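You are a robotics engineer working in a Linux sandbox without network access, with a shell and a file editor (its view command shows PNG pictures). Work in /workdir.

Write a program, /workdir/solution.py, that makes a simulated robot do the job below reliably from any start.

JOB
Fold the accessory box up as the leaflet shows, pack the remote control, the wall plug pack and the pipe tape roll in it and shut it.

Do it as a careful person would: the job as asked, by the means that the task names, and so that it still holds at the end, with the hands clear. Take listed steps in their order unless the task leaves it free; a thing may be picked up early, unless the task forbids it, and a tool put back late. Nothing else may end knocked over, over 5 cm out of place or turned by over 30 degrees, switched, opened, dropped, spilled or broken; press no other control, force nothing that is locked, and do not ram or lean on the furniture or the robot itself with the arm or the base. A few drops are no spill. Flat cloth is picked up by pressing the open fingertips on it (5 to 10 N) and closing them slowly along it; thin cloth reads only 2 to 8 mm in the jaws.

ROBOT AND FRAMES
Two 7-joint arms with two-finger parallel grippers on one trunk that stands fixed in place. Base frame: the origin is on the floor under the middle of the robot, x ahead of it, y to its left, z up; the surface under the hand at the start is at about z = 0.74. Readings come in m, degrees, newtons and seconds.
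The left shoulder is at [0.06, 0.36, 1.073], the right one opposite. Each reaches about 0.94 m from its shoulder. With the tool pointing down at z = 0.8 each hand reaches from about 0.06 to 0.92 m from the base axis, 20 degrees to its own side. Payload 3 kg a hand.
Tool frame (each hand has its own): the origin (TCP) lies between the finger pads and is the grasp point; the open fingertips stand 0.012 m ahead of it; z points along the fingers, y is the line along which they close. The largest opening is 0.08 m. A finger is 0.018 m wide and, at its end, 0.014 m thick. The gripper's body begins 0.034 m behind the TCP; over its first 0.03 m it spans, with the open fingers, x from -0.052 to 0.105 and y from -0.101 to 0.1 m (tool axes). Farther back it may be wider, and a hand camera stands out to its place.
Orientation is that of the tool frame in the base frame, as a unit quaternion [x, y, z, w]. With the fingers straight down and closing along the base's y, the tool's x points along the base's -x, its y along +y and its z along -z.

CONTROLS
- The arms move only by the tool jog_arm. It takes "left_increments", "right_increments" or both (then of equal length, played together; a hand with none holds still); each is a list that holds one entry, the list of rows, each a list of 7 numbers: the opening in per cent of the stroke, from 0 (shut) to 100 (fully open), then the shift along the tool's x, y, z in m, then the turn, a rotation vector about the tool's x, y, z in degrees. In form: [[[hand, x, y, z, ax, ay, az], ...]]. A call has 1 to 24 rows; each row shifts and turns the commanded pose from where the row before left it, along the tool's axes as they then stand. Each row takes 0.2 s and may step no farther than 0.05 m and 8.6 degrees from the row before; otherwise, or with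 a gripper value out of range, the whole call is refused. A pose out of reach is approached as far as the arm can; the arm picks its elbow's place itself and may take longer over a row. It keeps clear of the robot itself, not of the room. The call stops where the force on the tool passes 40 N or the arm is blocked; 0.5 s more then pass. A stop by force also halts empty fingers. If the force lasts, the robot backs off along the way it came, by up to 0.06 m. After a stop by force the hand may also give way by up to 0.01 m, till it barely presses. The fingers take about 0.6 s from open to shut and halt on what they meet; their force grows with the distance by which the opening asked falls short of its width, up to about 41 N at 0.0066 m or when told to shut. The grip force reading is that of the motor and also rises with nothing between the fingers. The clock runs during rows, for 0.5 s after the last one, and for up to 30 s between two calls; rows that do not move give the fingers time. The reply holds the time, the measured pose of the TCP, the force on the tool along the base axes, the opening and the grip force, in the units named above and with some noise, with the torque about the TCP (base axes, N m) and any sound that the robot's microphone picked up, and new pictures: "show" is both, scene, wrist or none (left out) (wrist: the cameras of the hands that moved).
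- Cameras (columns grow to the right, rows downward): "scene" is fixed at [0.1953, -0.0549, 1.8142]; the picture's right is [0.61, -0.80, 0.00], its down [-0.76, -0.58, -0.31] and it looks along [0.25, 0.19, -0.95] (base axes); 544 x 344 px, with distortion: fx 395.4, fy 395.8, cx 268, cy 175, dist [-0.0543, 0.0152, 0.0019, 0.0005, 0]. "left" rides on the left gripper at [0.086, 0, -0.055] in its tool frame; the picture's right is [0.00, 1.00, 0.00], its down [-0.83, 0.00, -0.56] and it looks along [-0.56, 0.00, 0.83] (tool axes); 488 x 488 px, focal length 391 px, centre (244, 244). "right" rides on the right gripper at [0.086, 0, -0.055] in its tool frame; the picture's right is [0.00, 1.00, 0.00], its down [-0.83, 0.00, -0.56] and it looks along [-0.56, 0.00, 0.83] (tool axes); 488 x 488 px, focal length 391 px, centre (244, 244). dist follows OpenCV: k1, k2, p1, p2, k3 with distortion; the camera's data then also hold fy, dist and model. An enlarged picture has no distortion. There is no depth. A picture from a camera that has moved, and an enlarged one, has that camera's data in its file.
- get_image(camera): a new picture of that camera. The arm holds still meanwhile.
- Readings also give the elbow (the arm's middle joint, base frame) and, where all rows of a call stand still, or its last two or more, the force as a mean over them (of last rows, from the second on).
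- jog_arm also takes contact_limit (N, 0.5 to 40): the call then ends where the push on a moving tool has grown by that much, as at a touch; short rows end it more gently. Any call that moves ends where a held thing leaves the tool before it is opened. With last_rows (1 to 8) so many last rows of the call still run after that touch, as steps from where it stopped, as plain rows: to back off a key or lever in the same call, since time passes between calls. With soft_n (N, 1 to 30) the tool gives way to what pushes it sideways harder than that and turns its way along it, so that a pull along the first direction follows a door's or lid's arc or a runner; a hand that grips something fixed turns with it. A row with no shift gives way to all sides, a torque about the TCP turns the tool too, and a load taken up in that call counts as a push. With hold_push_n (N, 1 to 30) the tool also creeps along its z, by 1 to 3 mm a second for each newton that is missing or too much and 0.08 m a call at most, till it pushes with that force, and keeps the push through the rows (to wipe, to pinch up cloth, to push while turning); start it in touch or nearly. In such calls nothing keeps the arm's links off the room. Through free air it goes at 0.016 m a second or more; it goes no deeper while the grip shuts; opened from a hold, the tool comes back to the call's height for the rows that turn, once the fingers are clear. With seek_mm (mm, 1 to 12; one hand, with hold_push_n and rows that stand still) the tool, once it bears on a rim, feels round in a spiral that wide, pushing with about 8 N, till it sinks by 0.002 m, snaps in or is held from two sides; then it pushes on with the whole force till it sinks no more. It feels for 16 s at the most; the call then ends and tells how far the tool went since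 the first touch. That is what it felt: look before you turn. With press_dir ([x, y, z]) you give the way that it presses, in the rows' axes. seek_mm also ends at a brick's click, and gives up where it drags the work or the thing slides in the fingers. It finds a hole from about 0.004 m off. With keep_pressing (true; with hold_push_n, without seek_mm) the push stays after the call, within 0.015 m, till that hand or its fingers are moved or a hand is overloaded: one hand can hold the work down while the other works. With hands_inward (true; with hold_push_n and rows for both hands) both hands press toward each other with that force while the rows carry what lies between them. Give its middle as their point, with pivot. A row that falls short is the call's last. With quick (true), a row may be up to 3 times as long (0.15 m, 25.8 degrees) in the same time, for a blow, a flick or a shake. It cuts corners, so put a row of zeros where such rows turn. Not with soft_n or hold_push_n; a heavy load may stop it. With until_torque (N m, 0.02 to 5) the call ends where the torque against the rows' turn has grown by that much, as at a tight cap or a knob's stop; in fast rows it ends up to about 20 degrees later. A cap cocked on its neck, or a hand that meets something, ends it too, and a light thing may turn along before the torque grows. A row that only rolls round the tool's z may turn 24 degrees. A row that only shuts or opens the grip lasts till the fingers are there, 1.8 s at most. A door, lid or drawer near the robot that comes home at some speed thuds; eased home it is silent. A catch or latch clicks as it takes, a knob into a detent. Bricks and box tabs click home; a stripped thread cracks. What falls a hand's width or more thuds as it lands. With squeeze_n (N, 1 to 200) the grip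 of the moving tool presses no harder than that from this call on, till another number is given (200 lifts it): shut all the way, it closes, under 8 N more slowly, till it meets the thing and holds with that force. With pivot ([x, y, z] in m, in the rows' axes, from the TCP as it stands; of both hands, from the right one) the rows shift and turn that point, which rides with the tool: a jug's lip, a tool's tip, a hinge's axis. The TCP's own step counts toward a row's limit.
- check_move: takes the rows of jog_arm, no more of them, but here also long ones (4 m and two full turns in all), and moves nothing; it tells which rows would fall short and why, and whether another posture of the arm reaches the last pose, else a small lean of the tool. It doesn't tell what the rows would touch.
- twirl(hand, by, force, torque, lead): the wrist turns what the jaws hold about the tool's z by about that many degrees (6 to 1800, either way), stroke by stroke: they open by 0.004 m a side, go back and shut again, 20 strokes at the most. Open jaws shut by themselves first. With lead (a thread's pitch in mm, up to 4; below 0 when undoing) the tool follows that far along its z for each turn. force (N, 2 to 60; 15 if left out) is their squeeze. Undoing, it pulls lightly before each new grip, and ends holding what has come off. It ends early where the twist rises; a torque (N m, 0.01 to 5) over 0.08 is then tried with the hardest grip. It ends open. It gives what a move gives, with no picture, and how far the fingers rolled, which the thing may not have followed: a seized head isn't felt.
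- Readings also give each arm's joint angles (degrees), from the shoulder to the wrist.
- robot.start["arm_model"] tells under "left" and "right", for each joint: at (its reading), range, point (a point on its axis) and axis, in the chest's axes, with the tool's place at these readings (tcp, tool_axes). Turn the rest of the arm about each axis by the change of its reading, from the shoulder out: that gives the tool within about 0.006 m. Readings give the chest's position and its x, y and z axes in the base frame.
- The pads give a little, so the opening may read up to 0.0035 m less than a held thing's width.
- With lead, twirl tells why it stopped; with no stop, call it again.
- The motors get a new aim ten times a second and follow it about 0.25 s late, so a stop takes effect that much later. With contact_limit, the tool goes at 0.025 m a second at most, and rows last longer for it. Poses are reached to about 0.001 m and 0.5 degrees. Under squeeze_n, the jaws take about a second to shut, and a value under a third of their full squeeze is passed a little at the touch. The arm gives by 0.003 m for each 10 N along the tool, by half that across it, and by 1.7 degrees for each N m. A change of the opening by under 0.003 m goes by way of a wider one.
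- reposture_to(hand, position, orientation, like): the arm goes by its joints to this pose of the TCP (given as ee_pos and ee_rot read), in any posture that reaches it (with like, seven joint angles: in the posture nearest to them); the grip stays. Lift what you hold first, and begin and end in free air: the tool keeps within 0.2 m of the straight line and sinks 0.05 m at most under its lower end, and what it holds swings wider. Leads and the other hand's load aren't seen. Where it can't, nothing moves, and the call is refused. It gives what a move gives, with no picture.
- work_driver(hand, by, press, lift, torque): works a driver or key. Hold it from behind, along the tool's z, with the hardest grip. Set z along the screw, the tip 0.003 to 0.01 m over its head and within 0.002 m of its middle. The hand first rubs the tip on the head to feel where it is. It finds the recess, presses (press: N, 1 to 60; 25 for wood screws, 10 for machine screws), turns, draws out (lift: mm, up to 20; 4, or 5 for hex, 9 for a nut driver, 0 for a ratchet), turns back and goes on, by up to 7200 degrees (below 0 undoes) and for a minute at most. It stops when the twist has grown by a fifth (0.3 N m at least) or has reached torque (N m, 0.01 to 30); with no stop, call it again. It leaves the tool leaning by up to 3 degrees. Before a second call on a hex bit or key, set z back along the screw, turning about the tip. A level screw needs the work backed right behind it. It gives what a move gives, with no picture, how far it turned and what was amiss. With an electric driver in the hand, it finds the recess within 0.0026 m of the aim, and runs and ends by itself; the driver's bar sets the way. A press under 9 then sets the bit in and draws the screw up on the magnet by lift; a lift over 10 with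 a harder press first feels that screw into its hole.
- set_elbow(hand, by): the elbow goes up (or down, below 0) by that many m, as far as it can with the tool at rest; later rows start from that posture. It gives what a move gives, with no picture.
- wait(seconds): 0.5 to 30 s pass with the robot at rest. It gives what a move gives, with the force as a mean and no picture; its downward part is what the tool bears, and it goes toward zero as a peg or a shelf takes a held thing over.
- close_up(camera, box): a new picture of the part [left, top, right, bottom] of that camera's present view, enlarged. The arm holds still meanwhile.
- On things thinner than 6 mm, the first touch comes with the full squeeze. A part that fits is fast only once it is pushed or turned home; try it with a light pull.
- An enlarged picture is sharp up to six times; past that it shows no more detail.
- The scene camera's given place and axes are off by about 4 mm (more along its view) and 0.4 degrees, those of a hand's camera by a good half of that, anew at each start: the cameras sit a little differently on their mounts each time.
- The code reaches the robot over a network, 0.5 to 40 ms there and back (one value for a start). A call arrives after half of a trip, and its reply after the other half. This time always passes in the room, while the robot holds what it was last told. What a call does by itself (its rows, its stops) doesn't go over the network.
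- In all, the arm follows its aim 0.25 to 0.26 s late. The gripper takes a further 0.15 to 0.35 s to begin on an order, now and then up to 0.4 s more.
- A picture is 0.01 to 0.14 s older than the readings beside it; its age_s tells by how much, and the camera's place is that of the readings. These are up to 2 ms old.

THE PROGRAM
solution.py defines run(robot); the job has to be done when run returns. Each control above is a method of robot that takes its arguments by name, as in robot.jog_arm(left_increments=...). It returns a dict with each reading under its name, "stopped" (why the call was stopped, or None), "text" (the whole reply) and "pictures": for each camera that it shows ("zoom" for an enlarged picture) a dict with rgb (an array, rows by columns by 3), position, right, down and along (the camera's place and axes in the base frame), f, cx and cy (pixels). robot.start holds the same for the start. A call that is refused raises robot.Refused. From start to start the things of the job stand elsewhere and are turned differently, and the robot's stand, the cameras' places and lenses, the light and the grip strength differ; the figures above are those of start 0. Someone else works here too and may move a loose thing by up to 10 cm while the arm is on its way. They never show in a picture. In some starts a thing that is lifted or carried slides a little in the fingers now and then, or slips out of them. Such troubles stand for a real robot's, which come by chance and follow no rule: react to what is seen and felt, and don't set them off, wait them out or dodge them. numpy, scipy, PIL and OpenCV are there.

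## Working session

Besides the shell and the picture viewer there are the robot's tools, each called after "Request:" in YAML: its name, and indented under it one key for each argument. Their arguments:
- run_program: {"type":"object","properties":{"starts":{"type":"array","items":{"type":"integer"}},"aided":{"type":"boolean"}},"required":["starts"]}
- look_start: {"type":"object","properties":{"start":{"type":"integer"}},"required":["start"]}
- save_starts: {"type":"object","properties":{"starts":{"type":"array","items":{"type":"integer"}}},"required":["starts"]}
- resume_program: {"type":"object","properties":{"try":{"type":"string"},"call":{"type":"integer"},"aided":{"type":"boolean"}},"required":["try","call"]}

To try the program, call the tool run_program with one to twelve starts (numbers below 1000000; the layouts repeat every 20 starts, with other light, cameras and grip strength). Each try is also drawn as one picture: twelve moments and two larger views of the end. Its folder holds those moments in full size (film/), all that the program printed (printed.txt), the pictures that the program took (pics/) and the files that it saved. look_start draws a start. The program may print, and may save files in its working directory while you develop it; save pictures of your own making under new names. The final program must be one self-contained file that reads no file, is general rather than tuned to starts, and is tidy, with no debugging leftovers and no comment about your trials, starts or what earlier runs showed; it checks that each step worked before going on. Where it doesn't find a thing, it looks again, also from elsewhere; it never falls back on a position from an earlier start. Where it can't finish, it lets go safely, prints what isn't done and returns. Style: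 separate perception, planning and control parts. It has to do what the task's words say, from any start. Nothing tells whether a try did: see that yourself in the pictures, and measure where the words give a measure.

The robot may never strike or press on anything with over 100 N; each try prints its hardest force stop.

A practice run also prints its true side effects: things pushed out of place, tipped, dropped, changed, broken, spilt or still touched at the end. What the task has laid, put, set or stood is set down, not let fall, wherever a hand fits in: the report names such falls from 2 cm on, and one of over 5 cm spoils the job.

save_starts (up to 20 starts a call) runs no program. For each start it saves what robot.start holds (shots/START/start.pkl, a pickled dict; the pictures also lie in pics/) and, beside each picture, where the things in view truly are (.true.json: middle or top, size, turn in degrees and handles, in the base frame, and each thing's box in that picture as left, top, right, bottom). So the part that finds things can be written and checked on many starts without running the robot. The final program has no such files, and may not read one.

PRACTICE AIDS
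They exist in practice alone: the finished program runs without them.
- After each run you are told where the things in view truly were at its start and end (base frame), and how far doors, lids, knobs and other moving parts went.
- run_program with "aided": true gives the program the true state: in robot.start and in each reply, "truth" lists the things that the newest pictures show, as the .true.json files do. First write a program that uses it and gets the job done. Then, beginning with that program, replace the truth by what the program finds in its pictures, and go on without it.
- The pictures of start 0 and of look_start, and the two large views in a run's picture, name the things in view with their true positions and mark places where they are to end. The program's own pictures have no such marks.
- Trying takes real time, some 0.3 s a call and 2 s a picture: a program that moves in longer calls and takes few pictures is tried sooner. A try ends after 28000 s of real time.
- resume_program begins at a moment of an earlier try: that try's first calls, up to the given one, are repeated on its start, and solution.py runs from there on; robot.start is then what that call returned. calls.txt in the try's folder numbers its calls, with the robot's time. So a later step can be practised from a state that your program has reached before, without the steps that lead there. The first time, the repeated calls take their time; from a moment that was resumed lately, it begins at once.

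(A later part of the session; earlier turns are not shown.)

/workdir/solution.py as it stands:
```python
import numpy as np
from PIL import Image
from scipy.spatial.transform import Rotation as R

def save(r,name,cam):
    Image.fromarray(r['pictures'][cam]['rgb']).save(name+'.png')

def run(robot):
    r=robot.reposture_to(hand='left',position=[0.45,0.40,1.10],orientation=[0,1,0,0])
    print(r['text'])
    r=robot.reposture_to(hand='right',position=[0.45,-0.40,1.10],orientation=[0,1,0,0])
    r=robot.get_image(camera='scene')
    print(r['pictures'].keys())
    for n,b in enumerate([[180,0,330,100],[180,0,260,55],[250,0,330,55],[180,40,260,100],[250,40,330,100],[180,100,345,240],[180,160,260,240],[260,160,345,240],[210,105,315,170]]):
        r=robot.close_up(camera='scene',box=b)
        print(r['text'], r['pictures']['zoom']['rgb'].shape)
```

Request:
run_program:
  starts: [1]

```text
start 1: the program ran to its end; ended at 4 s after 12 calls; force stops 0; side effects: none; picture: runs/002_start1/film.png
truly, at the start (base frame, m): accessory box middle [0.458, -0.015, 0.741], turned -87.0 degrees; remote control middle [0.672, 0.346, 0.749], turned 169.0 degrees; accessory box inside top [0.462, -0.015, 0.743], turned -87.0 degrees; wall plug pack middle [0.729, -0.217, 0.751], turned 1.0 degrees; pipe tape roll middle [0.408, -0.331, 0.752], turned 105.0 degrees; accessory box left lid wing middle [0.638, 0.108, 0.741], turned to 0.0 degrees (shut 90.0, open 0.0); accessory box left back ear middle [0.544, 0.116, 0.741], turned to 0.0 degrees (shut 90.0, open 0.0); accessory box left inner wall middle [0.449, 0.189, 0.741], turned to 0.0 degrees (shut 90.0, open 0.0); accessory box left wall top middle [0.451, 0.155, 0.741], turned to 0.0 degrees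 (shut 90.0, open 0.0); accessory box left outer wall middle [0.452, 0.12, 0.741], turned to 0.0 degrees (shut 90.0, open 0.0); accessory box right inner wall middle [0.467, -0.219, 0.741], turned to 0.0 degrees (shut 90.0, open 0.0); accessory box lid middle [0.643, -0.007, 0.741], turned to -0.0 degrees (shut 90.0, open 0.0); accessory box right wall top middle [0.466, -0.185, 0.741], turned to 0.0 degrees (shut 90.0, open 0.0); accessory box back wall middle [0.551, -0.011, 0.741], turned to -0.0 degrees (shut 90.0, open 0.0); accessory box tuck flap middle [0.73, -0.003, 0.741], turned to -0.0 degrees (shut 90.0, open 0.0); accessory box right outer wall middle [0.464, -0.15, 0.741], turned to 0.0 degrees (shut 90.0, open 0.0)
truly, at the end (base frame, m): accessory box middle [0.458, -0.015, 0.741], turned -87.0 degrees; remote control middle [0.672, 0.346, 0.749], turned 169.0 degrees; accessory box inside top [0.462, -0.015, 0.743], turned -87.0 degrees; wall plug pack middle [0.729, -0.217, 0.751], turned 1.0 degrees; pipe tape roll middle [0.408, -0.331, 0.752], turned 105.0 degrees; accessory box right inner wall middle [0.467, -0.219, 0.741], turned to 0.0 degrees (shut 90.0, open 0.0); accessory box left inner wall middle [0.449, 0.189, 0.741], turned to 0.0 degrees (shut 90.0, open 0.0); accessory box right wall top middle [0.466, -0.185, 0.741], turned to 0.0 degrees (shut 90.0, open 0.0); accessory box left wall top middle [0.451, 0.155, 0.741], turned to 0.0 degrees (shut 90.0, open 0.0); accessory box right outer wall middle [0.464, -0.15, 0.741], turned to 0.0 degrees (shut 90.0, open 0.0); accessory box right front ear middle [0.372, -0.146, 0.741], turned to -0.0 degrees (shut 90.0, open 0.0)
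truly, parts that move: accessory box left lid wing turns from 90 (shut) to 0 (open) degrees: 0 at the start, 0 to 0 on the way, 0 at the end; accessory box left back ear turns from 90 (shut) to 0 (open) degrees: 0 at the start, 0 to 0 on the way, 0 at the end; accessory box left inner wall turns from 90 (shut) to 0 (open) degrees: 0 at the start, 0 to 0 on the way, 0 at the end; accessory box left wall top turns from 90 (shut) to 0 (open) degrees: 0 at the start, 0 to 0 on the way, 0 at the end; accessory box left outer wall turns from 90 (shut) to 0 (open) degrees: 0 at the start, 0 to 0 on the way, 0 at the end; accessory box right inner wall turns from 90 (shut) to 0 (open) degrees: 0 at the start, 0 to 0 on the way, 0 at the end; accessory box lid turns from 90 (shut) to 0 (open) degrees: -0 at the start, -0 to -0 on the way, -0 at the end; accessory box right wall top turns from 90 (shut) to 0 (open) degrees: 0 at the start, 0 to 0 on the way, 0 at the end
time: 2.1
left_ee_pos: [0.4497, 0.4001, 1.1002]
left_ee_rot: [0.0, 1.0, -0.001, 0.001]
left_ft_force: [0.1, 0.8, 1.0]
left_moment: [-0.02, 0.01, 0.03]
left_gripper_width: 0.0802
left_grip_force: 0.0
left_joint angles: [-8.1, -28.9, 2.0, 143.1, 1.1, 65.6, -6.8]
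left_elbow: [-0.0173, 0.344, 1.3898]
right_ee_pos: [0.5022, -0.2723, 1.0495]
right_ee_rot: [0.0, 1.0, 0.0, 0.0]
right_ft_force: [0.2, 0.4, 0.3]
right_moment: [-0.02, 0.01, -0.02]
right_gripper_width: 0.0801
right_grip_force: 0.1
right_joint angles: [5.7, -15.2, 5.3, 138.6, 1.7, 56.5, 9.9]
right_elbow: [0.0569, -0.3542, 1.4008]
chest position: [-0.0001, 0.0, 1.0731]
chest axes: [[1.0, 0.0002, 0.0], [-0.0002, 1.0, 0.0], [0.0, 0.0, 1.0]]
dict_keys(['scene'])
3.39 times; it has an f, cx and cy of its own (346, 544, 3)
6.11 times; it has an f, cx and cy of its own (346, 544, 3)
6.13 times; it has an f, cx and cy of its own (346, 544, 3)
5.67 times; it has an f, cx and cy of its own (346, 544, 3)
5.68 times; it has an f, cx and cy of its own (346, 544, 3)
2.46 times; it has an f, cx and cy of its own (346, 544, 3)
4.31 times; it has an f, cx and cy of its own (346, 544, 3)
4.32 times; it has an f, cx and cy of its own (346, 544, 3)
5.17 times; it has an f, cx and cy of its own (346, 544, 3)
```

```bash
cd /workdir; ls -R runs/002_start1 | head -70; cat runs/002_start1/calls.txt; python3 - <<'E'
from PIL import Image
import glob
fs=sorted(glob.glob('runs/002_start1/pics/*zoom*.png'))
W=Image.new('RGB',(544*3,346*3))
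for i,f in enumerate(fs): W.paste(Image.open(f),((i%3)*544,(i//3)*346))
W.save('pics/m1.png')
E
```

```text
runs/002_start1:
calls.txt
film
film.png
pics
printed.txt
solution.py

runs/002_start1/film:
00_0s.png
01_0s.png
02_0s.png
03_3s.png
04_3s.png
05_3s.png
06_3s.png
07_3s.png
08_3s.png
09_4s.png
10_4s.png
11_4s.png

runs/002_start1/pics:
000_left.json
000_left.png
000_right.json
000_right.png
000_scene.json
000_scene.png
003_scene.json
003_scene.png
004_zoom.json
004_zoom.png
005_zoom.json
005_zoom.png
006_zoom.json
006_zoom.png
007_zoom.json
007_zoom.png
008_zoom.json
008_zoom.png
009_zoom.json
009_zoom.png
010_zoom.json
010_zoom.png
011_zoom.json
011_zoom.png
012_zoom.json
012_zoom.png
1 2.1 s reposture_to
2 3.2 s reposture_to
3 3.2 s get_image
4 3.3 s close_up
5 3.3 s close_up
6 3.4 s close_up
7 3.4 s close_up
8 3.5 s close_up
9 3.5 s close_up
10 3.6 s close_up
11 3.6 s close_up
12 3.6 s close_up
```

View /workdir/pics/m1.png

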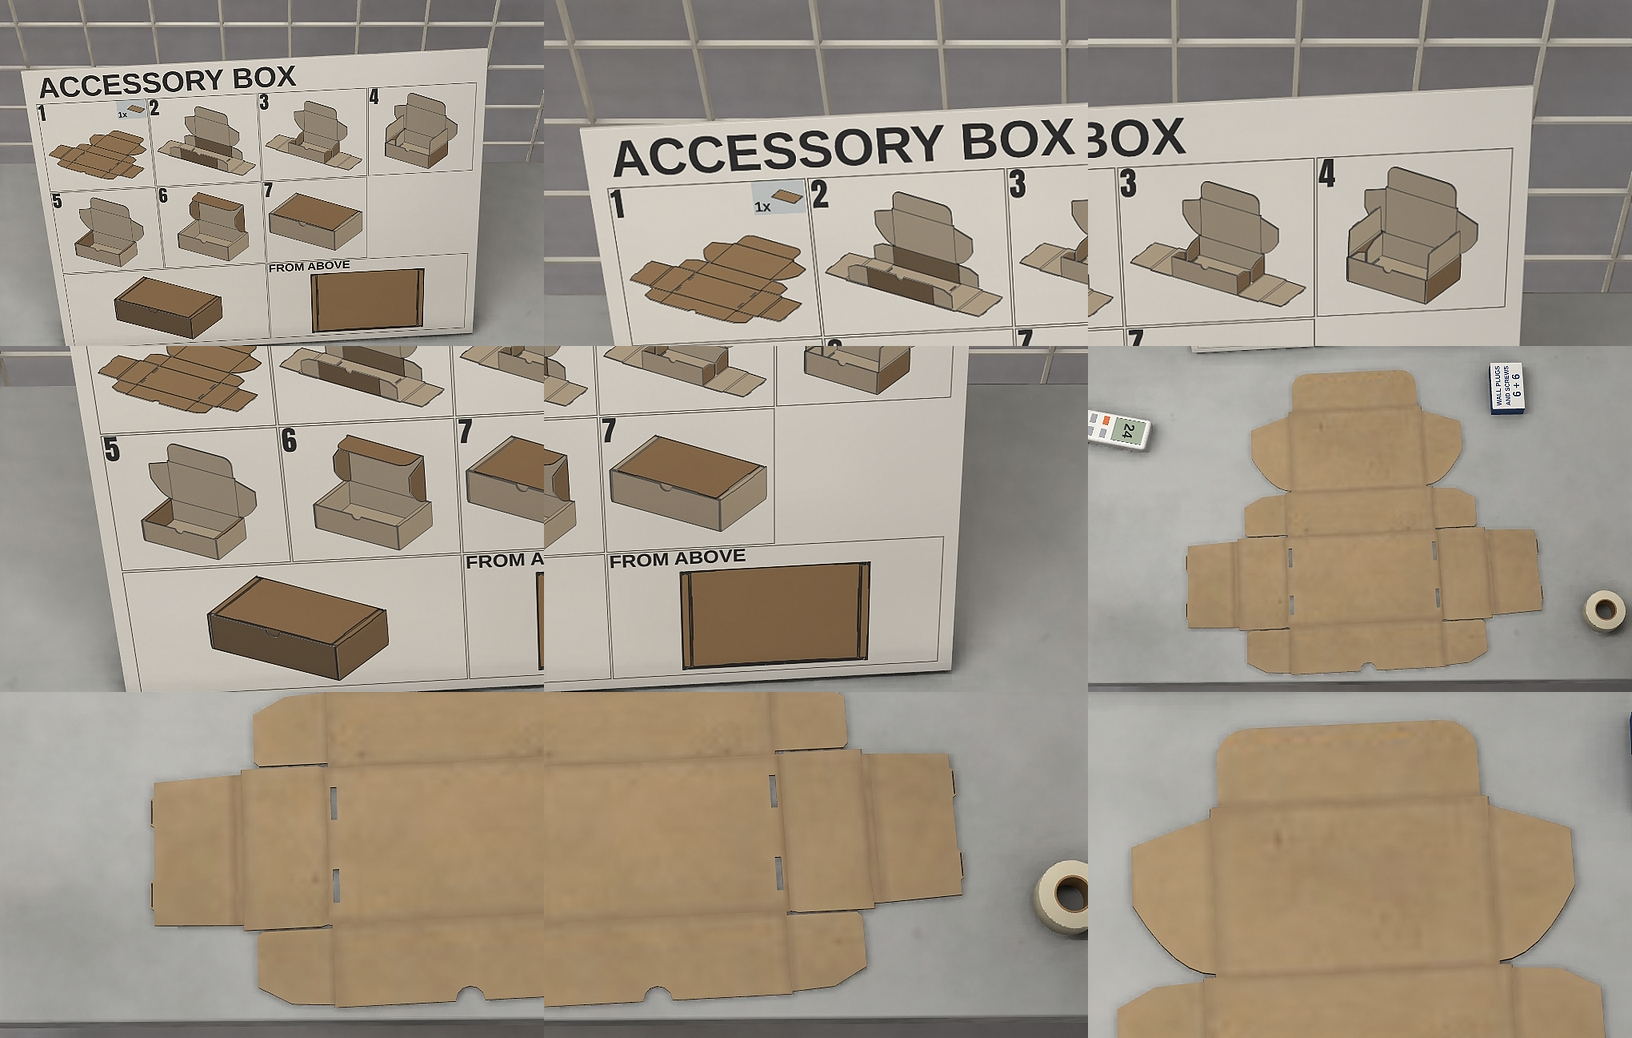

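```bash
mkdir -p /workdir/dev && cd /workdir/dev && cat > lib0.py <<'E'
import numpy as np, pickle, time
from scipy.spatial.transform import Rotation as Rot
np.set_printoptions(precision=4,suppress=True,linewidth=200)
DOWN=np.diag([-1.,1.,-1.])
def rx(d): return Rot.from_euler('x',d,degrees=True).as_matrix()
def ry(d): return Rot.from_euler('y',d,degrees=True).as_matrix()
def rz(d): return Rot.from_euler('z',d,degrees=True).as_matrix()
def A(*a): return np.array(a,float)
class Bot:
    def __init__(s,robot):
        s.robot=robot; s.r=robot.start; s.cmd={}; s.open={}
        for h in ('left','right'):
            s.sync(h); s.open[h]=min(100,max(0,s.r[h+'_gripper_width']/0.0008))
    def pose(s,h): return np.array(s.r[h+'_ee_pos']),Rot.from_quat(s.r[h+'_ee_rot']).as_matrix()
    def sync(s,h): s.cmd[h]=s.pose(h)
    def F(s,h): return np.array(s.r[h+'_ft_force'])
    def go(s,left=None,right=None,step=0.04,turn=8.0,**kw):
        ways={h:w for h,w in (('left',left),('right',right)) if w is not None}
        ways={h:([w] if isinstance(w,tuple) else w) for h,w in ways.items()}
        n=max(len(w) for w in ways.values())
        rows={h:[] for h in ways}; cur={h:s.cmd[h] for h in ways}; poses={h:[] for h in ways}
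        for i in range(n):
            k=1
            for h,w in ways.items():
                p,R=w[min(i,len(w)-1)][:2]
                k=max(k,int(np.ceil(np.linalg.norm(p-cur[h][0])/step-1e-9)),int(np.ceil(np.degrees(Rot.from_matrix(cur[h][1].T@R).magnitude())/turn-1e-9)))
            for h,w in ways.items():
                wp=w[min(i,len(w)-1)]; p,R=wp[:2]
                if len(wp)>2 and wp[2] is not None: s.open[h]=wp[2]
                p0,R0=cur[h]; rv=Rot.from_matrix(R0.T@R).as_rotvec()/k
                for j in range(k):
                    Rj=R0@Rot.from_rotvec(rv*j).as_matrix()
                    rows[h].append([float(s.open[h]),*map(float,Rj.T@(p-p0)/k),*map(float,np.degrees(rv))])
                    poses[h].append((p0+(p-p0)*(j+1)/k,R0@Rot.from_rotvec(rv*(j+1)).as_matrix()))
                cur[h]=(p,R)
        N=len(next(iter(rows.values())))
        for a in range(0,N,24):
            k2=dict(kw)
            if a+24<N: k2.pop('show',None)
            s.r=s.robot.jog_arm(**{h+'_increments':[rows[h][a:a+24]] for h in ways},**k2)
            if s.r['stopped']:
                print('STOP',s.r['stopped'])
                for h in ways: s.sync(h)
                return False
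            for h in ways: s.cmd[h]=poses[h][min(a+24,N)-1]
        return True
    def repost(s,h,p,R,like=None):
        kw={'like':list(map(float,like))} if like is not None else {}
        s.r=s.robot.reposture_to(hand=h,position=list(map(float,p)),orientation=list(map(float,Rot.from_matrix(R).as_quat())),**kw)
        s.cmd[h]=(np.array(p),R)
    def rep(s,h,tag=''):
        p,R=s.pose(h)
        print(tag,h[0],'t',s.r['time'],'p',p,'err',np.round((p-s.cmd[h][0])*1e3,1),np.round(np.degrees(Rot.from_matrix(R@s.cmd[h][1].T).as_rotvec()),1),'F',s.F(h),'M',s.r[h+'_moment'],'w',s.r[h+'_gripper_width'],'q',s.r[h+'_joint angles'])
def lookR(along,right):
    """tool rotation so that the wrist camera looks along `along` with picture right `right`"""
    along=np.array(along,float);along/=np.linalg.norm(along); right=np.array(right,float); right-=along*(right@along); right/=np.linalg.norm(right)
    C=np.array([right,np.cross(along,right),along]).T
    Ct=np.array([[0,1,0],[-0.827,0,-0.562],[-0.562,0,0.827]]).T
    return Rot.from_matrix(C@Ct.T).as_matrix()
CAM=A(0.086,0,-0.055)
def truth(r):
    t=r.get('truth')
    if isinstance(t,dict): t=t.get('things',t)
    return {x['name'].replace('accessory box ',''):x for x in t}
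E
cat > e1.py <<'E'
def run(robot):
    b=Bot(robot); T=truth(robot.start); print(type(robot.start['truth']))
    c=A(*T['accessory box']['centre']); th=T['accessory box']['yaw']+90; B=rz(th)
    b.go(left=(A(0.45,0.42,1.1),DOWN))
    R=lookR([0,0,-1],[0,1,0])
    for k,(u,v,hh) in enumerate([(0.085,0,0.42),(0,-0.12,0.24),(0.18,-0.03,0.24),(0,0.1,0.24)]):
        cam=c+B@A(u,v,hh)
        t0=time.time()
        b.go(right=(cam-B@R@CAM,B@R),show='wrist'); b.rep('right'); print(time.time()-t0)
        if k==0:
            print(b.r['text']); print(b.r['truth'])
            for bx in ([0,0,244,244],[244,0,488,244],[0,244,244,488],[244,244,488,488]): robot.close_up(camera='right',box=bx)
    # look at the left hand
    b.go(right=(A(0.5,-0.3,1.0),DOWN))
    b.go(left=(A(0.55,0.12,0.90),DOWN,50))
    R=lookR([0,1,-0.0],[-1,0,0]); print(R)
    R=lookR([0,1,-0.0],[1,0,0]); print(R)
    R=lookR([0,1,-0.1],[-1,0,0])
    b.repost('right',A(0.53,-0.2,0.96)-R@CAM,R); b.rep('right')
    robot.get_image(camera='right'); robot.close_up(camera='right',box=[164,190,324,350])
    b.go(left=(A(0.55,0.12,0.90),rz(-90)@DOWN,50)); b.rep('left')
    robot.get_image(camera='right'); robot.close_up(camera='right',box=[164,190,324,350])
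    robot.get_image(camera='scene')
E
cat lib0.py e1.py > ../solution.py
```

```text
(no output)
```

Request:
run_program:
  starts: [1]
  aided: true

```text
start 1: the program ran to its end; ended at 23 s after 18 calls; force stops 0; side effects: none; picture: runs/003_start1/film.png
truly, at the start (base frame, m): accessory box middle [0.458, -0.015, 0.741], turned -87.0 degrees; remote control middle [0.672, 0.346, 0.749], turned 169.0 degrees; accessory box inside top [0.462, -0.015, 0.743], turned -87.0 degrees; wall plug pack middle [0.729, -0.217, 0.751], turned 1.0 degrees; pipe tape roll middle [0.408, -0.331, 0.752], turned 105.0 degrees; accessory box left lid wing middle [0.638, 0.108, 0.741], turned to 0.0 degrees (shut 90.0, open 0.0); accessory box left back ear middle [0.544, 0.116, 0.741], turned to 0.0 degrees (shut 90.0, open 0.0); accessory box left inner wall middle [0.449, 0.189, 0.741], turned to 0.0 degrees (shut 90.0, open 0.0); accessory box left wall top middle [0.451, 0.155, 0.741], turned to 0.0 degrees (shut 90.0, open 0.0); accessory box left outer wall middle [0.452, 0.12, 0.741], turned to 0.0 degrees (shut 90.0, open 0.0); accessory box right inner wall middle [0.467, -0.219, 0.741], turned to 0.0 degrees (shut 90.0, open 0.0); accessory box lid middle [0.643, -0.007, 0.741], turned to -0.0 degrees (shut 90.0, open 0.0); accessory box right wall top middle [0.466, -0.185, 0.741], turned to 0.0 degrees (shut 90.0, open 0.0); accessory box back wall middle [0.551, -0.011, 0.741], turned to -0.0 degrees (shut 90.0, open 0.0); accessory box tuck flap middle [0.73, -0.003, 0.741], turned to -0.0 degrees (shut 90.0, open 0.0); accessory box right outer wall middle [0.464, -0.15, 0.741], turned to 0.0 degrees (shut 90.0, open 0.0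)
truly, at the end (base frame, m): accessory box middle [0.458, -0.015, 0.741], turned -87.0 degrees; remote control middle [0.672, 0.346, 0.749], turned 169.0 degrees; accessory box inside top [0.462, -0.015, 0.743], turned -87.0 degrees; pipe tape roll middle [0.408, -0.331, 0.752], turned 105.0 degrees; accessory box left back ear middle [0.544, 0.116, 0.741], turned to 0.0 degrees (shut 90.0, open 0.0); accessory box left lid wing middle [0.638, 0.108, 0.741], turned to 0.0 degrees (shut 90.0, open 0.0); accessory box left outer wall middle [0.452, 0.12, 0.741], turned to 0.0 degrees (shut 90.0, open 0.0); accessory box left wall top middle [0.451, 0.155, 0.741], turned to 0.0 degrees (shut 90.0, open 0.0); accessory box left inner wall middle [0.449, 0.189, 0.741], turned to 0.0 degrees (shut 90.0, open 0.0); accessory box back wall middle [0.551, -0.011, 0.741], turned to -0.0 degrees (shut 90.0, open 0.0); accessory box lid middle [0.643, -0.007, 0.741], turned to -0.0 degrees (shut 90.0, open 0.0); accessory box left front ear middle [0.361, 0.108, 0.741], turned to -0.0 degrees (shut 90.0, open 0.0); accessory box right back ear middle [0.556, -0.138, 0.741], turned to 0.0 degrees (shut 90.0, open 0.0); accessory box right outer wall middle [0.464, -0.15, 0.741], turned to 0.0 degrees (shut 90.0, open 0.0); accessory box tuck flap middle [0.73, -0.003, 0.741], turned to -0.0 degrees (shut 90.0, open 0.0); accessory box right wall top middle [0.466, -0.185, 0.741], turned to 0.0 degrees (shut 90.0, open 0.0)
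truly, parts that move: accessory box left lid wing turns from 90 (shut) to 0 (open) degrees: 0 at the start, 0 to 0 on the way, 0 at the end; accessory box left back ear turns from 90 (shut) to 0 (open) degrees: 0 at the start, 0 to 0 on the way, 0 at the end; accessory box left inner wall turns from 90 (shut) to 0 (open) degrees: 0 at the start, 0 to 0 on the way, 0 at the end; accessory box left wall top turns from 90 (shut) to 0 (open) degrees: 0 at the start, 0 to 0 on the way, 0 at the end; accessory box left outer wall turns from 90 (shut) to 0 (open) degrees: 0 at the start, 0 to 0 on the way, 0 at the end; accessory box right inner wall turns from 90 (shut) to 0 (open) degrees: 0 at the start, 0 to 0 on the way, 0 at the end; accessory box lid turns from 90 (shut) to 0 (open) degrees: -0 at the start, -0 to -0 on the way, -0 at the end; accessory box right wall top turns from 90 (shut) to 0 (open) degrees: 0 at the start, 0 to 0 on the way, 0 at the end
'accessory box left back ear', 'centre': [0.544, 0.116, 0.741], 'handles': [[0.539, 0.138, 0.741]], 'moves': 'turns', 'axis': [1.0, 0.04, 0.0], 'pivot': [0.548, 0.089, 0.741], 'now': 0.0, 'shut_open': [90.0, 0.0]}, {'name': 'accessory box right back ear', 'centre': [0.556, -0.138, 0.741], 'handles': [[0.553, -0.16, 0.741]], 'moves': 'turns', 'axis': [-1.0, -0.04, 0.0], 'pivot': [0.556, -0.111, 0.741], 'now': 0.0, 'shut_open': [90.0, 0.0]}, {'name': 'accessory box tuck flap', 'centre': [0.73, -0.003, 0.741], 'handles': [[0.75, -0.002, 0.741]], 'moves': 'turns', 'axis': [0.04, -1.0, 0.0], 'pivot': [0.702, -0.004, 0.741], 'now': -0.0, 'shut_open': [90.0, 0.0]}, {'name': 'accessory box left outer wall', 'centre': [0.452, 0.12, 0.741], 'moves': 'turns', 'axis': [1.0, 0.04, 0.0], 'pivot': [0.454, 0.088, 0.741], 'now':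 0.0, 'shut_open': [90.0, 0.0]}, {'name': 'accessory box right outer wall', 'centre': [0.464, -0.15, 0.741], 'moves': 'turns', 'axis': [-1.0, -0.04, 0.0], 'pivot': [0.463, -0.118, 0.741], 'now': 0.0, 'shut_open': [90.0, 0.0]}, {'name': 'accessory box left wall top', 'centre': [0.451, 0.155, 0.741], 'moves': 'turns', 'axis': [1.0, 0.04, 0.0], 'pivot': [0.451, 0.151, 0.741], 'now': 0.0, 'shut_open': [90.0, 0.0]}, {'name': 'accessory box right wall top', 'centre': [0.466, -0.185, 0.741], 'moves': 'turns', 'axis': [-1.0, -0.04, 0.0], 'pivot': [0.466, -0.181, 0.741], 'now': 0.0, 'shut_open': [90.0, 0.0]}]
 r t 6.2 p [ 0.5044 -0.1329  0.8868] err [-0.  -0.2 -0.4] [-0.1 -0.1 -0.1] F [ 0.8 -0.6  0.7] M [-0.04, 0.02, 0.0] w 0.0801 q [11.5, 25.3, 12.3, 111.4, 6.7, 76.0, 17.8]
3.545090913772583
 r t 8.3 p [ 0.668  -0.0405  0.8869] err [-11.5  -7.1  -0.3] [-0.1 -0.1  0. ] F [ 0.1  0.  -0.4] M [0.04, 0.02, 0.0] w 0.0801 q [20.4, 72.4, 11.8, 28.2, 2.0, 111.3, 24.4]
4.419058561325073
 r t 10.3 p [0.4788 0.0803 0.8889] err [-14.1  -6.7   1.7] [-0.3 -0.2 -0. ] F [ 0.3 -0.1 -0.8] M [0.04, 0.05, -0.02] w 0.0801 q [27.1, 40.0, 16.6, 88.3, 10.3, 80.1, 35.4]
4.045995712280273
[[ 0.     -1.      0.    ]
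 [-0.5621  0.      0.8271]
 [-0.8271 -0.     -0.5621]]
[[ 0.      1.      0.    ]
 [-0.5621 -0.      0.8271]
 [ 0.8271 -0.      0.5621]]
 r t 19.4 p [ 0.5302 -0.1027  0.9908] err [ 0.2 -0.1  0.1] [-0.  -0.2  0.2] F [-0.8 -0.5 -0.2] M [-0.01, -0.03, -0.03] w 0.0801 q [18.8, 2.3, -0.8, 134.7, 70.1, 50.9, -123.6]
 l t 22.4 p [0.5506 0.1205 0.8998] err [ 0.6  0.5 -0.2] [ 0.2 -0.1 -0. ] F [-0.5  0.7  0.1] M [0.01, 0.01, 0.0] w 0.04 q [3.4, 15.4, 22.6, 127.8, -9.8, 38.4, -57.0]
```

```bash
cd /workdir; cat > dev/mont.py <<'E'
import sys,glob
from PIL import Image,ImageDraw
def mont(fs,out,cols=3,scale=1.0):
    ims=[Image.open(f).convert('RGB') for f in fs]
    if scale!=1: ims=[i.resize((int(i.width*scale),int(i.height*scale)),Image.LANCZOS) for i in ims]
    w=max(i.width for i in ims);h=max(i.height for i in ims)
    W=Image.new('RGB',(w*min(cols,len(ims)),h*((len(ims)+cols-1)//cols)))
    for k,(i,f) in enumerate(zip(ims,fs)):
        ImageDraw.Draw(i).text((3,3),f.split('/')[-1],fill=(255,0,0))
        W.paste(i,((k%cols)*w,(k//cols)*h))
    W.save(out)
if __name__=='__main__':
    a=sys.argv[1:]; cols=3; scale=1.0
    while a[0].startswith('-'):
        if a[0]=='-c': cols=int(a[1])
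        if a[0]=='-s': scale=float(a[1])
        a=a[2:]
    mont(a,'/workdir/pics/m.png',cols,scale)
E
ls runs/003_start1/pics/*.png; grep -v "^\[{" runs/003_start1/printed.txt | head -30 | cut -c1-400; python3 dev/mont.py -c 4 -s 0.8 $(ls runs/003_start1/pics/*.png | grep -v 000_)
```

```text
runs/003_start1/pics/000_left.png
runs/003_start1/pics/000_right.png
runs/003_start1/pics/000_scene.png
runs/003_start1/pics/002_right.png
runs/003_start1/pics/003_zoom.png
runs/003_start1/pics/004_zoom.png
runs/003_start1/pics/005_zoom.png
runs/003_start1/pics/006_zoom.png
runs/003_start1/pics/007_right.png
runs/003_start1/pics/009_right.png
runs/003_start1/pics/010_right.png
runs/003_start1/pics/016_right.png
runs/003_start1/pics/017_zoom.png
runs/003_start1/pics/019_right.png
runs/003_start1/pics/020_zoom.png
runs/003_start1/pics/021_scene.png
<class 'list'>
 r t 4.1 p [ 0.5821 -0.0093  1.0663] err [-0.9 -0.9 -0.9] [-0.2 -0.2  0.1] F [-0.9  0.4  0.6] M [0.02, -0.02, 0.02] w 0.0801 q [19.3, 39.8, 15.4, 61.2, 7.1, 109.8, 31.5]
3.718759536743164
time: 4.1
left_ee_pos: [0.4495, 0.4195, 1.1005]
left_ee_rot: [0.0, 1.0, 0.001, 0.001]
left_ft_force: [-0.2, -0.4, 0.3]
left_moment: [0.04, -0.07, -0.02]
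left_gripper_width: 0.0802
left_grip_force: 0.0
left_joint angles: [-0.7, -28.6, -7.2, 142.7, -3.8, 65.8, -5.5]
left_elbow: [-0.0186, 0.3691, 1.391]
right_ee_pos: [0.5821, -0.0093, 1.0663]
right_ee_rot: [-0.025, 0.956, -0.01, -0.292]
right_ft_force: [-0.9, 0.4, 0.6]
right_moment: [0.02, -0.02, 0.02]
right_gripper_width: 0.0801
right_grip_force: 0.2
right_joint angles: [19.3, 39.8, 15.4, 61.2, 7.1, 109.8, 31.5]
right_elbow: [0.3016, -0.2532, 1.2617]
right joints allow a turn about the tool's z of: [90.0, -260.0]
chest position: [-0.0002, -0.0001, 1.0731]
chest axes: [[1.0, 0.0, 0.0002], [0.0, 1.0, 0.0001], [-0.0002, -0.0001, 1.0]]
 r t 6.2 p [ 0.5044 -0.1329  0.8868] err [-0.  -0.2 -0.4] [-0.1 -0.1 -0.1] F [ 0.8 -0.6  0.7] M [-0.04, 0.02, 0.0] w 0.0801 q [11.5, 25.3, 12.3, 111.4, 6.7, 76.0, 17.8]
3.545090913772583
 r t 8.3 p [ 0.668  -0.0405  0.8869] err [-11.5  -7.1  -0.3] [-0.1 -0.1  0. ] F [ 0.1  0.  -0.4] M [0.04, 0.02, 0.0] w 0.0801 q [20.4, 72.4, 11.8, 28.2, 2.0, 111.3, 24.4]
4.419058561325073
 r t 10.3 p [0.4788 0.0803 0.8889] err [-14.1  -6.7   1.7] [-0.3 -0.2 -0. ] F [ 0.3 -0.1 -0.8] M [0.04, 0.05, -0.02] w 0.0801 q [27.1, 40.0, 16.6, 88.3, 10.3, 80.1, 35.4]
4.045995712280273
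[[ 0.     -1.      0.    ]
```

View /workdir/pics/m.png

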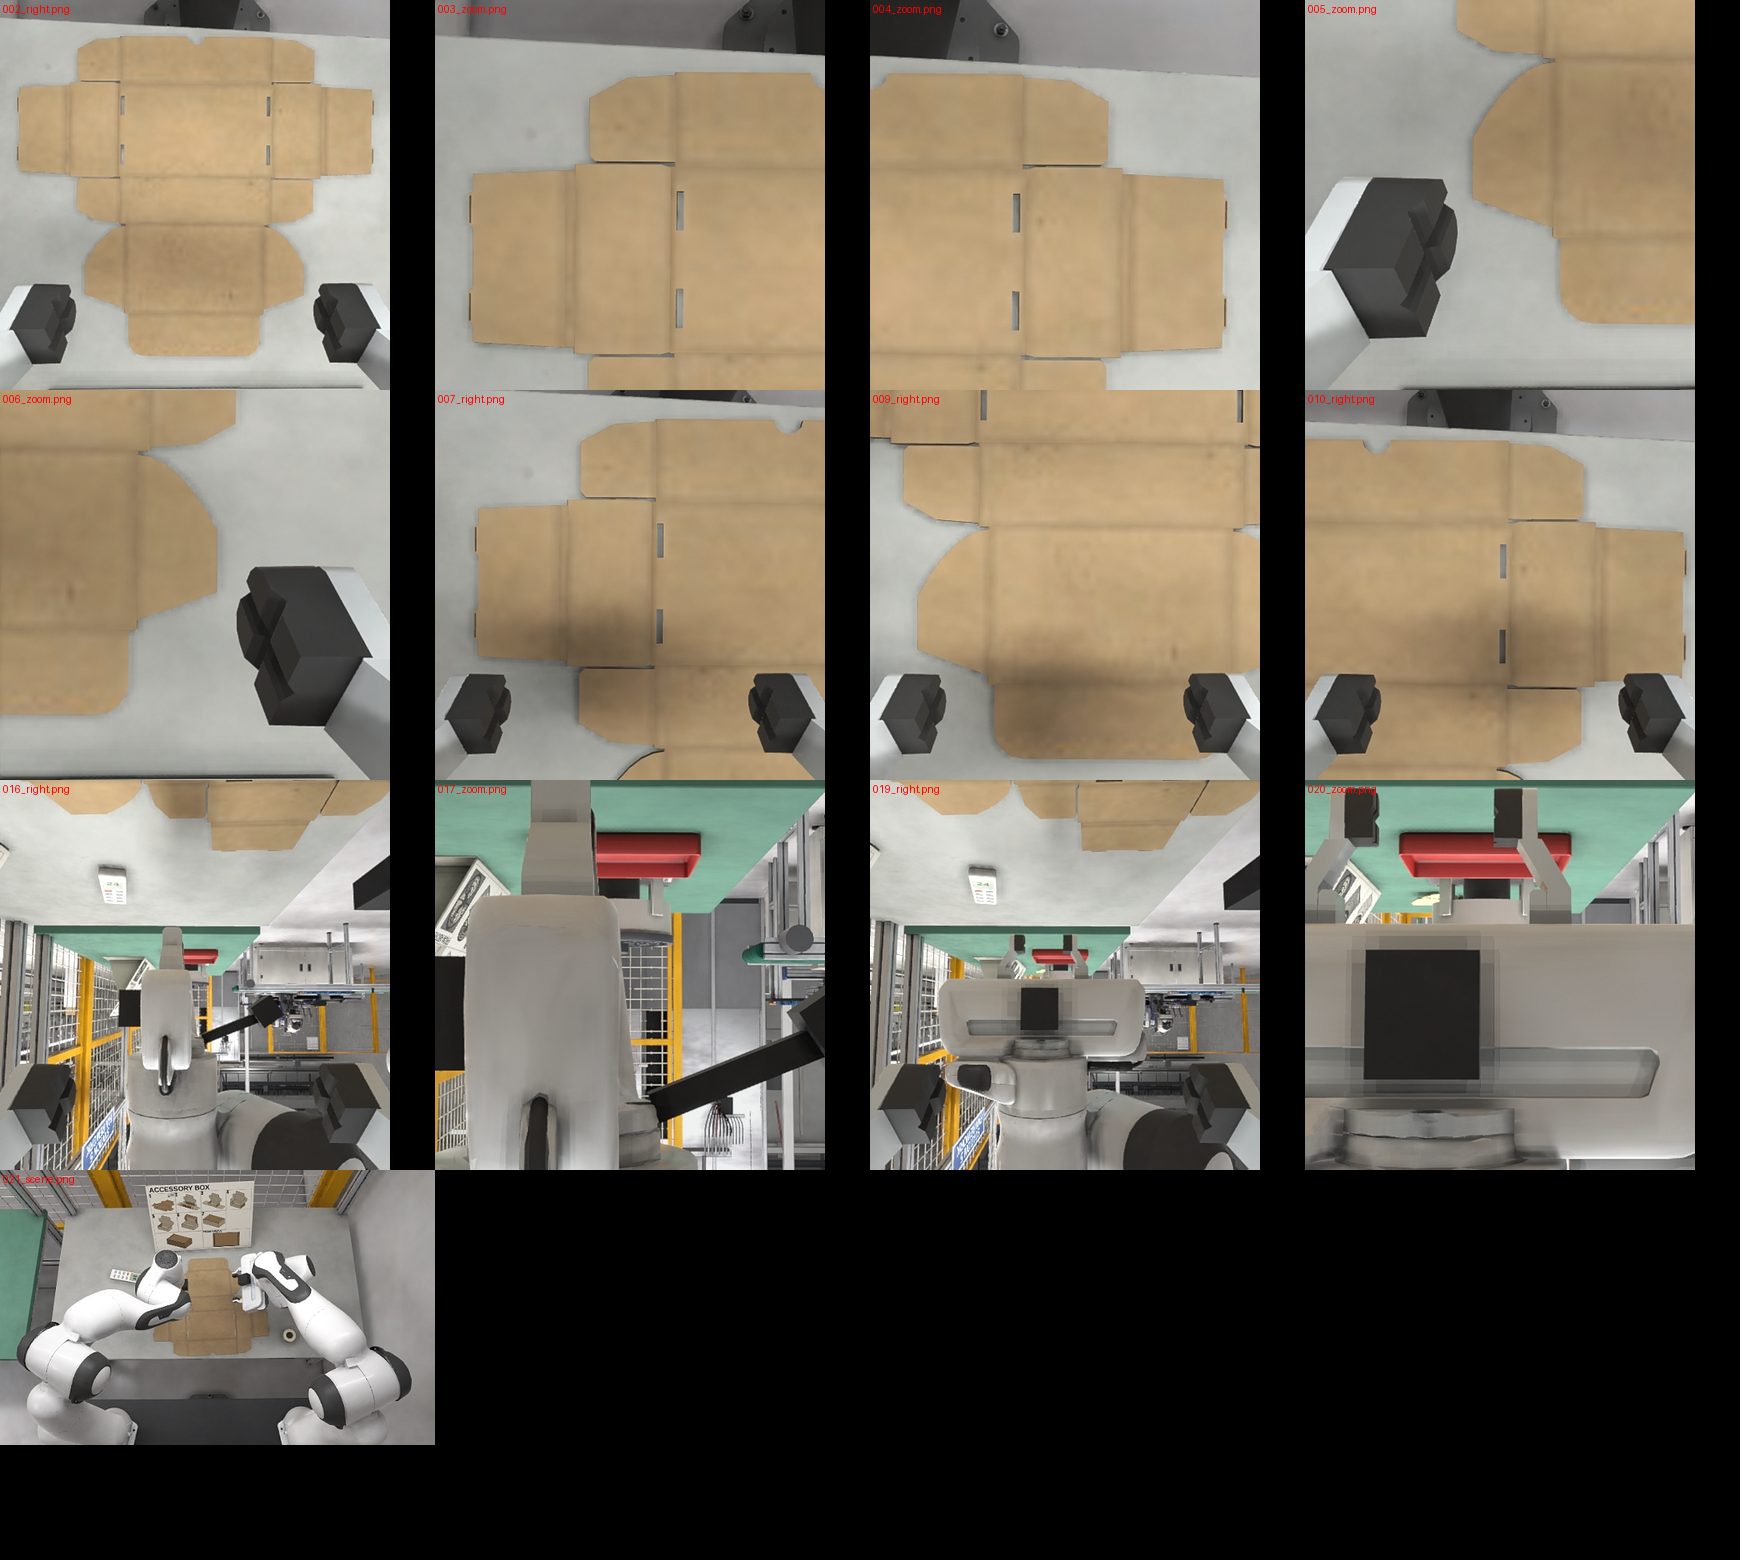

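```bash
cd /workdir; cat > dev/rect.py <<'E'
import json,cv2,numpy as np
def load(f):
    c=json.load(open(f.replace('.png','.json'))); c={k:(np.array(v) if isinstance(v,list) else v) for k,v in c.items()}
    c['rgb']=cv2.imread(f)[:,:,::-1].copy(); return c
def proj(c,P):
    d=P-c['position']; z=d@c['along']; x=d@c['right']/z; y=d@c['down']/z
    if 'dist' in c:
        k1,k2,p1,p2,k3=c['dist']; r2=x*x+y*y; g=1+k1*r2+k2*r2*r2+k3*r2**3
        x,y=x*g+2*p1*x*y+p2*(r2+2*x*x),y*g+p1*(r2+2*y*y)+2*p2*x*y
    return np.stack([c['f']*x+c['cx'],c.get('fy',c['f'])*y+c['cy']],-1)
E
python3 - <<'E'
import sys; sys.path.insert(0,'dev')
from rect import *
th=np.radians(2.55); c0=np.array([0.458,-0.0152,0.7425]); U=np.array([np.cos(th),np.sin(th),0]);V=np.array([-U[1],U[0],0])
s=3.2
us=(310-np.arange(int(450*s))/s)/1e3; vs=(250-np.arange(int(500*s))/s)/1e3
P=c0+us[:,None,None]*U+vs[None,:,None]*V
out=np.zeros(P.shape,np.uint8)
for n in ['003','004','005','006']:
    c=load(f'runs/003_start1/pics/{n}_zoom.png'); q=proj(c,P).astype(np.float32)-0.5
    im=cv2.remap(c['rgb'],q[...,0],q[...,1],cv2.INTER_CUBIC,borderMode=cv2.BORDER_REPLICATE); m=(q>-2).all(-1)&(q<489).all(-1); out[m]=im[m]
cv2.imwrite('pics/rect_clean.png',out[:,:,::-1])
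for k in range(-240,250,20):
    x=int((250-k)*s); cv2.line(out,(x,0),(x,out.shape[0]),(0,0,255) if k%100==0 else (120,120,220),1); cv2.putText(out,str(k),(x+2,12),0,0.45,(255,0,0))
for k in range(-140,310,20):
    y=int((310-k)*s); cv2.line(out,(0,y),(out.shape[1],y),(0,0,255) if k%100==0 else (120,120,220),1); cv2.putText(out,str(k),(2,y-2),0,0.45,(255,0,0))
cv2.imwrite('pics/rect.png',out[:,:,::-1])
E
python3 dev/mont.py -c 2 -s 1.6 runs/003_start1/pics/0{17,20}_zoom.png runs/003_start1/pics/0{16,19}_right.png
```

```text
(no output)
```

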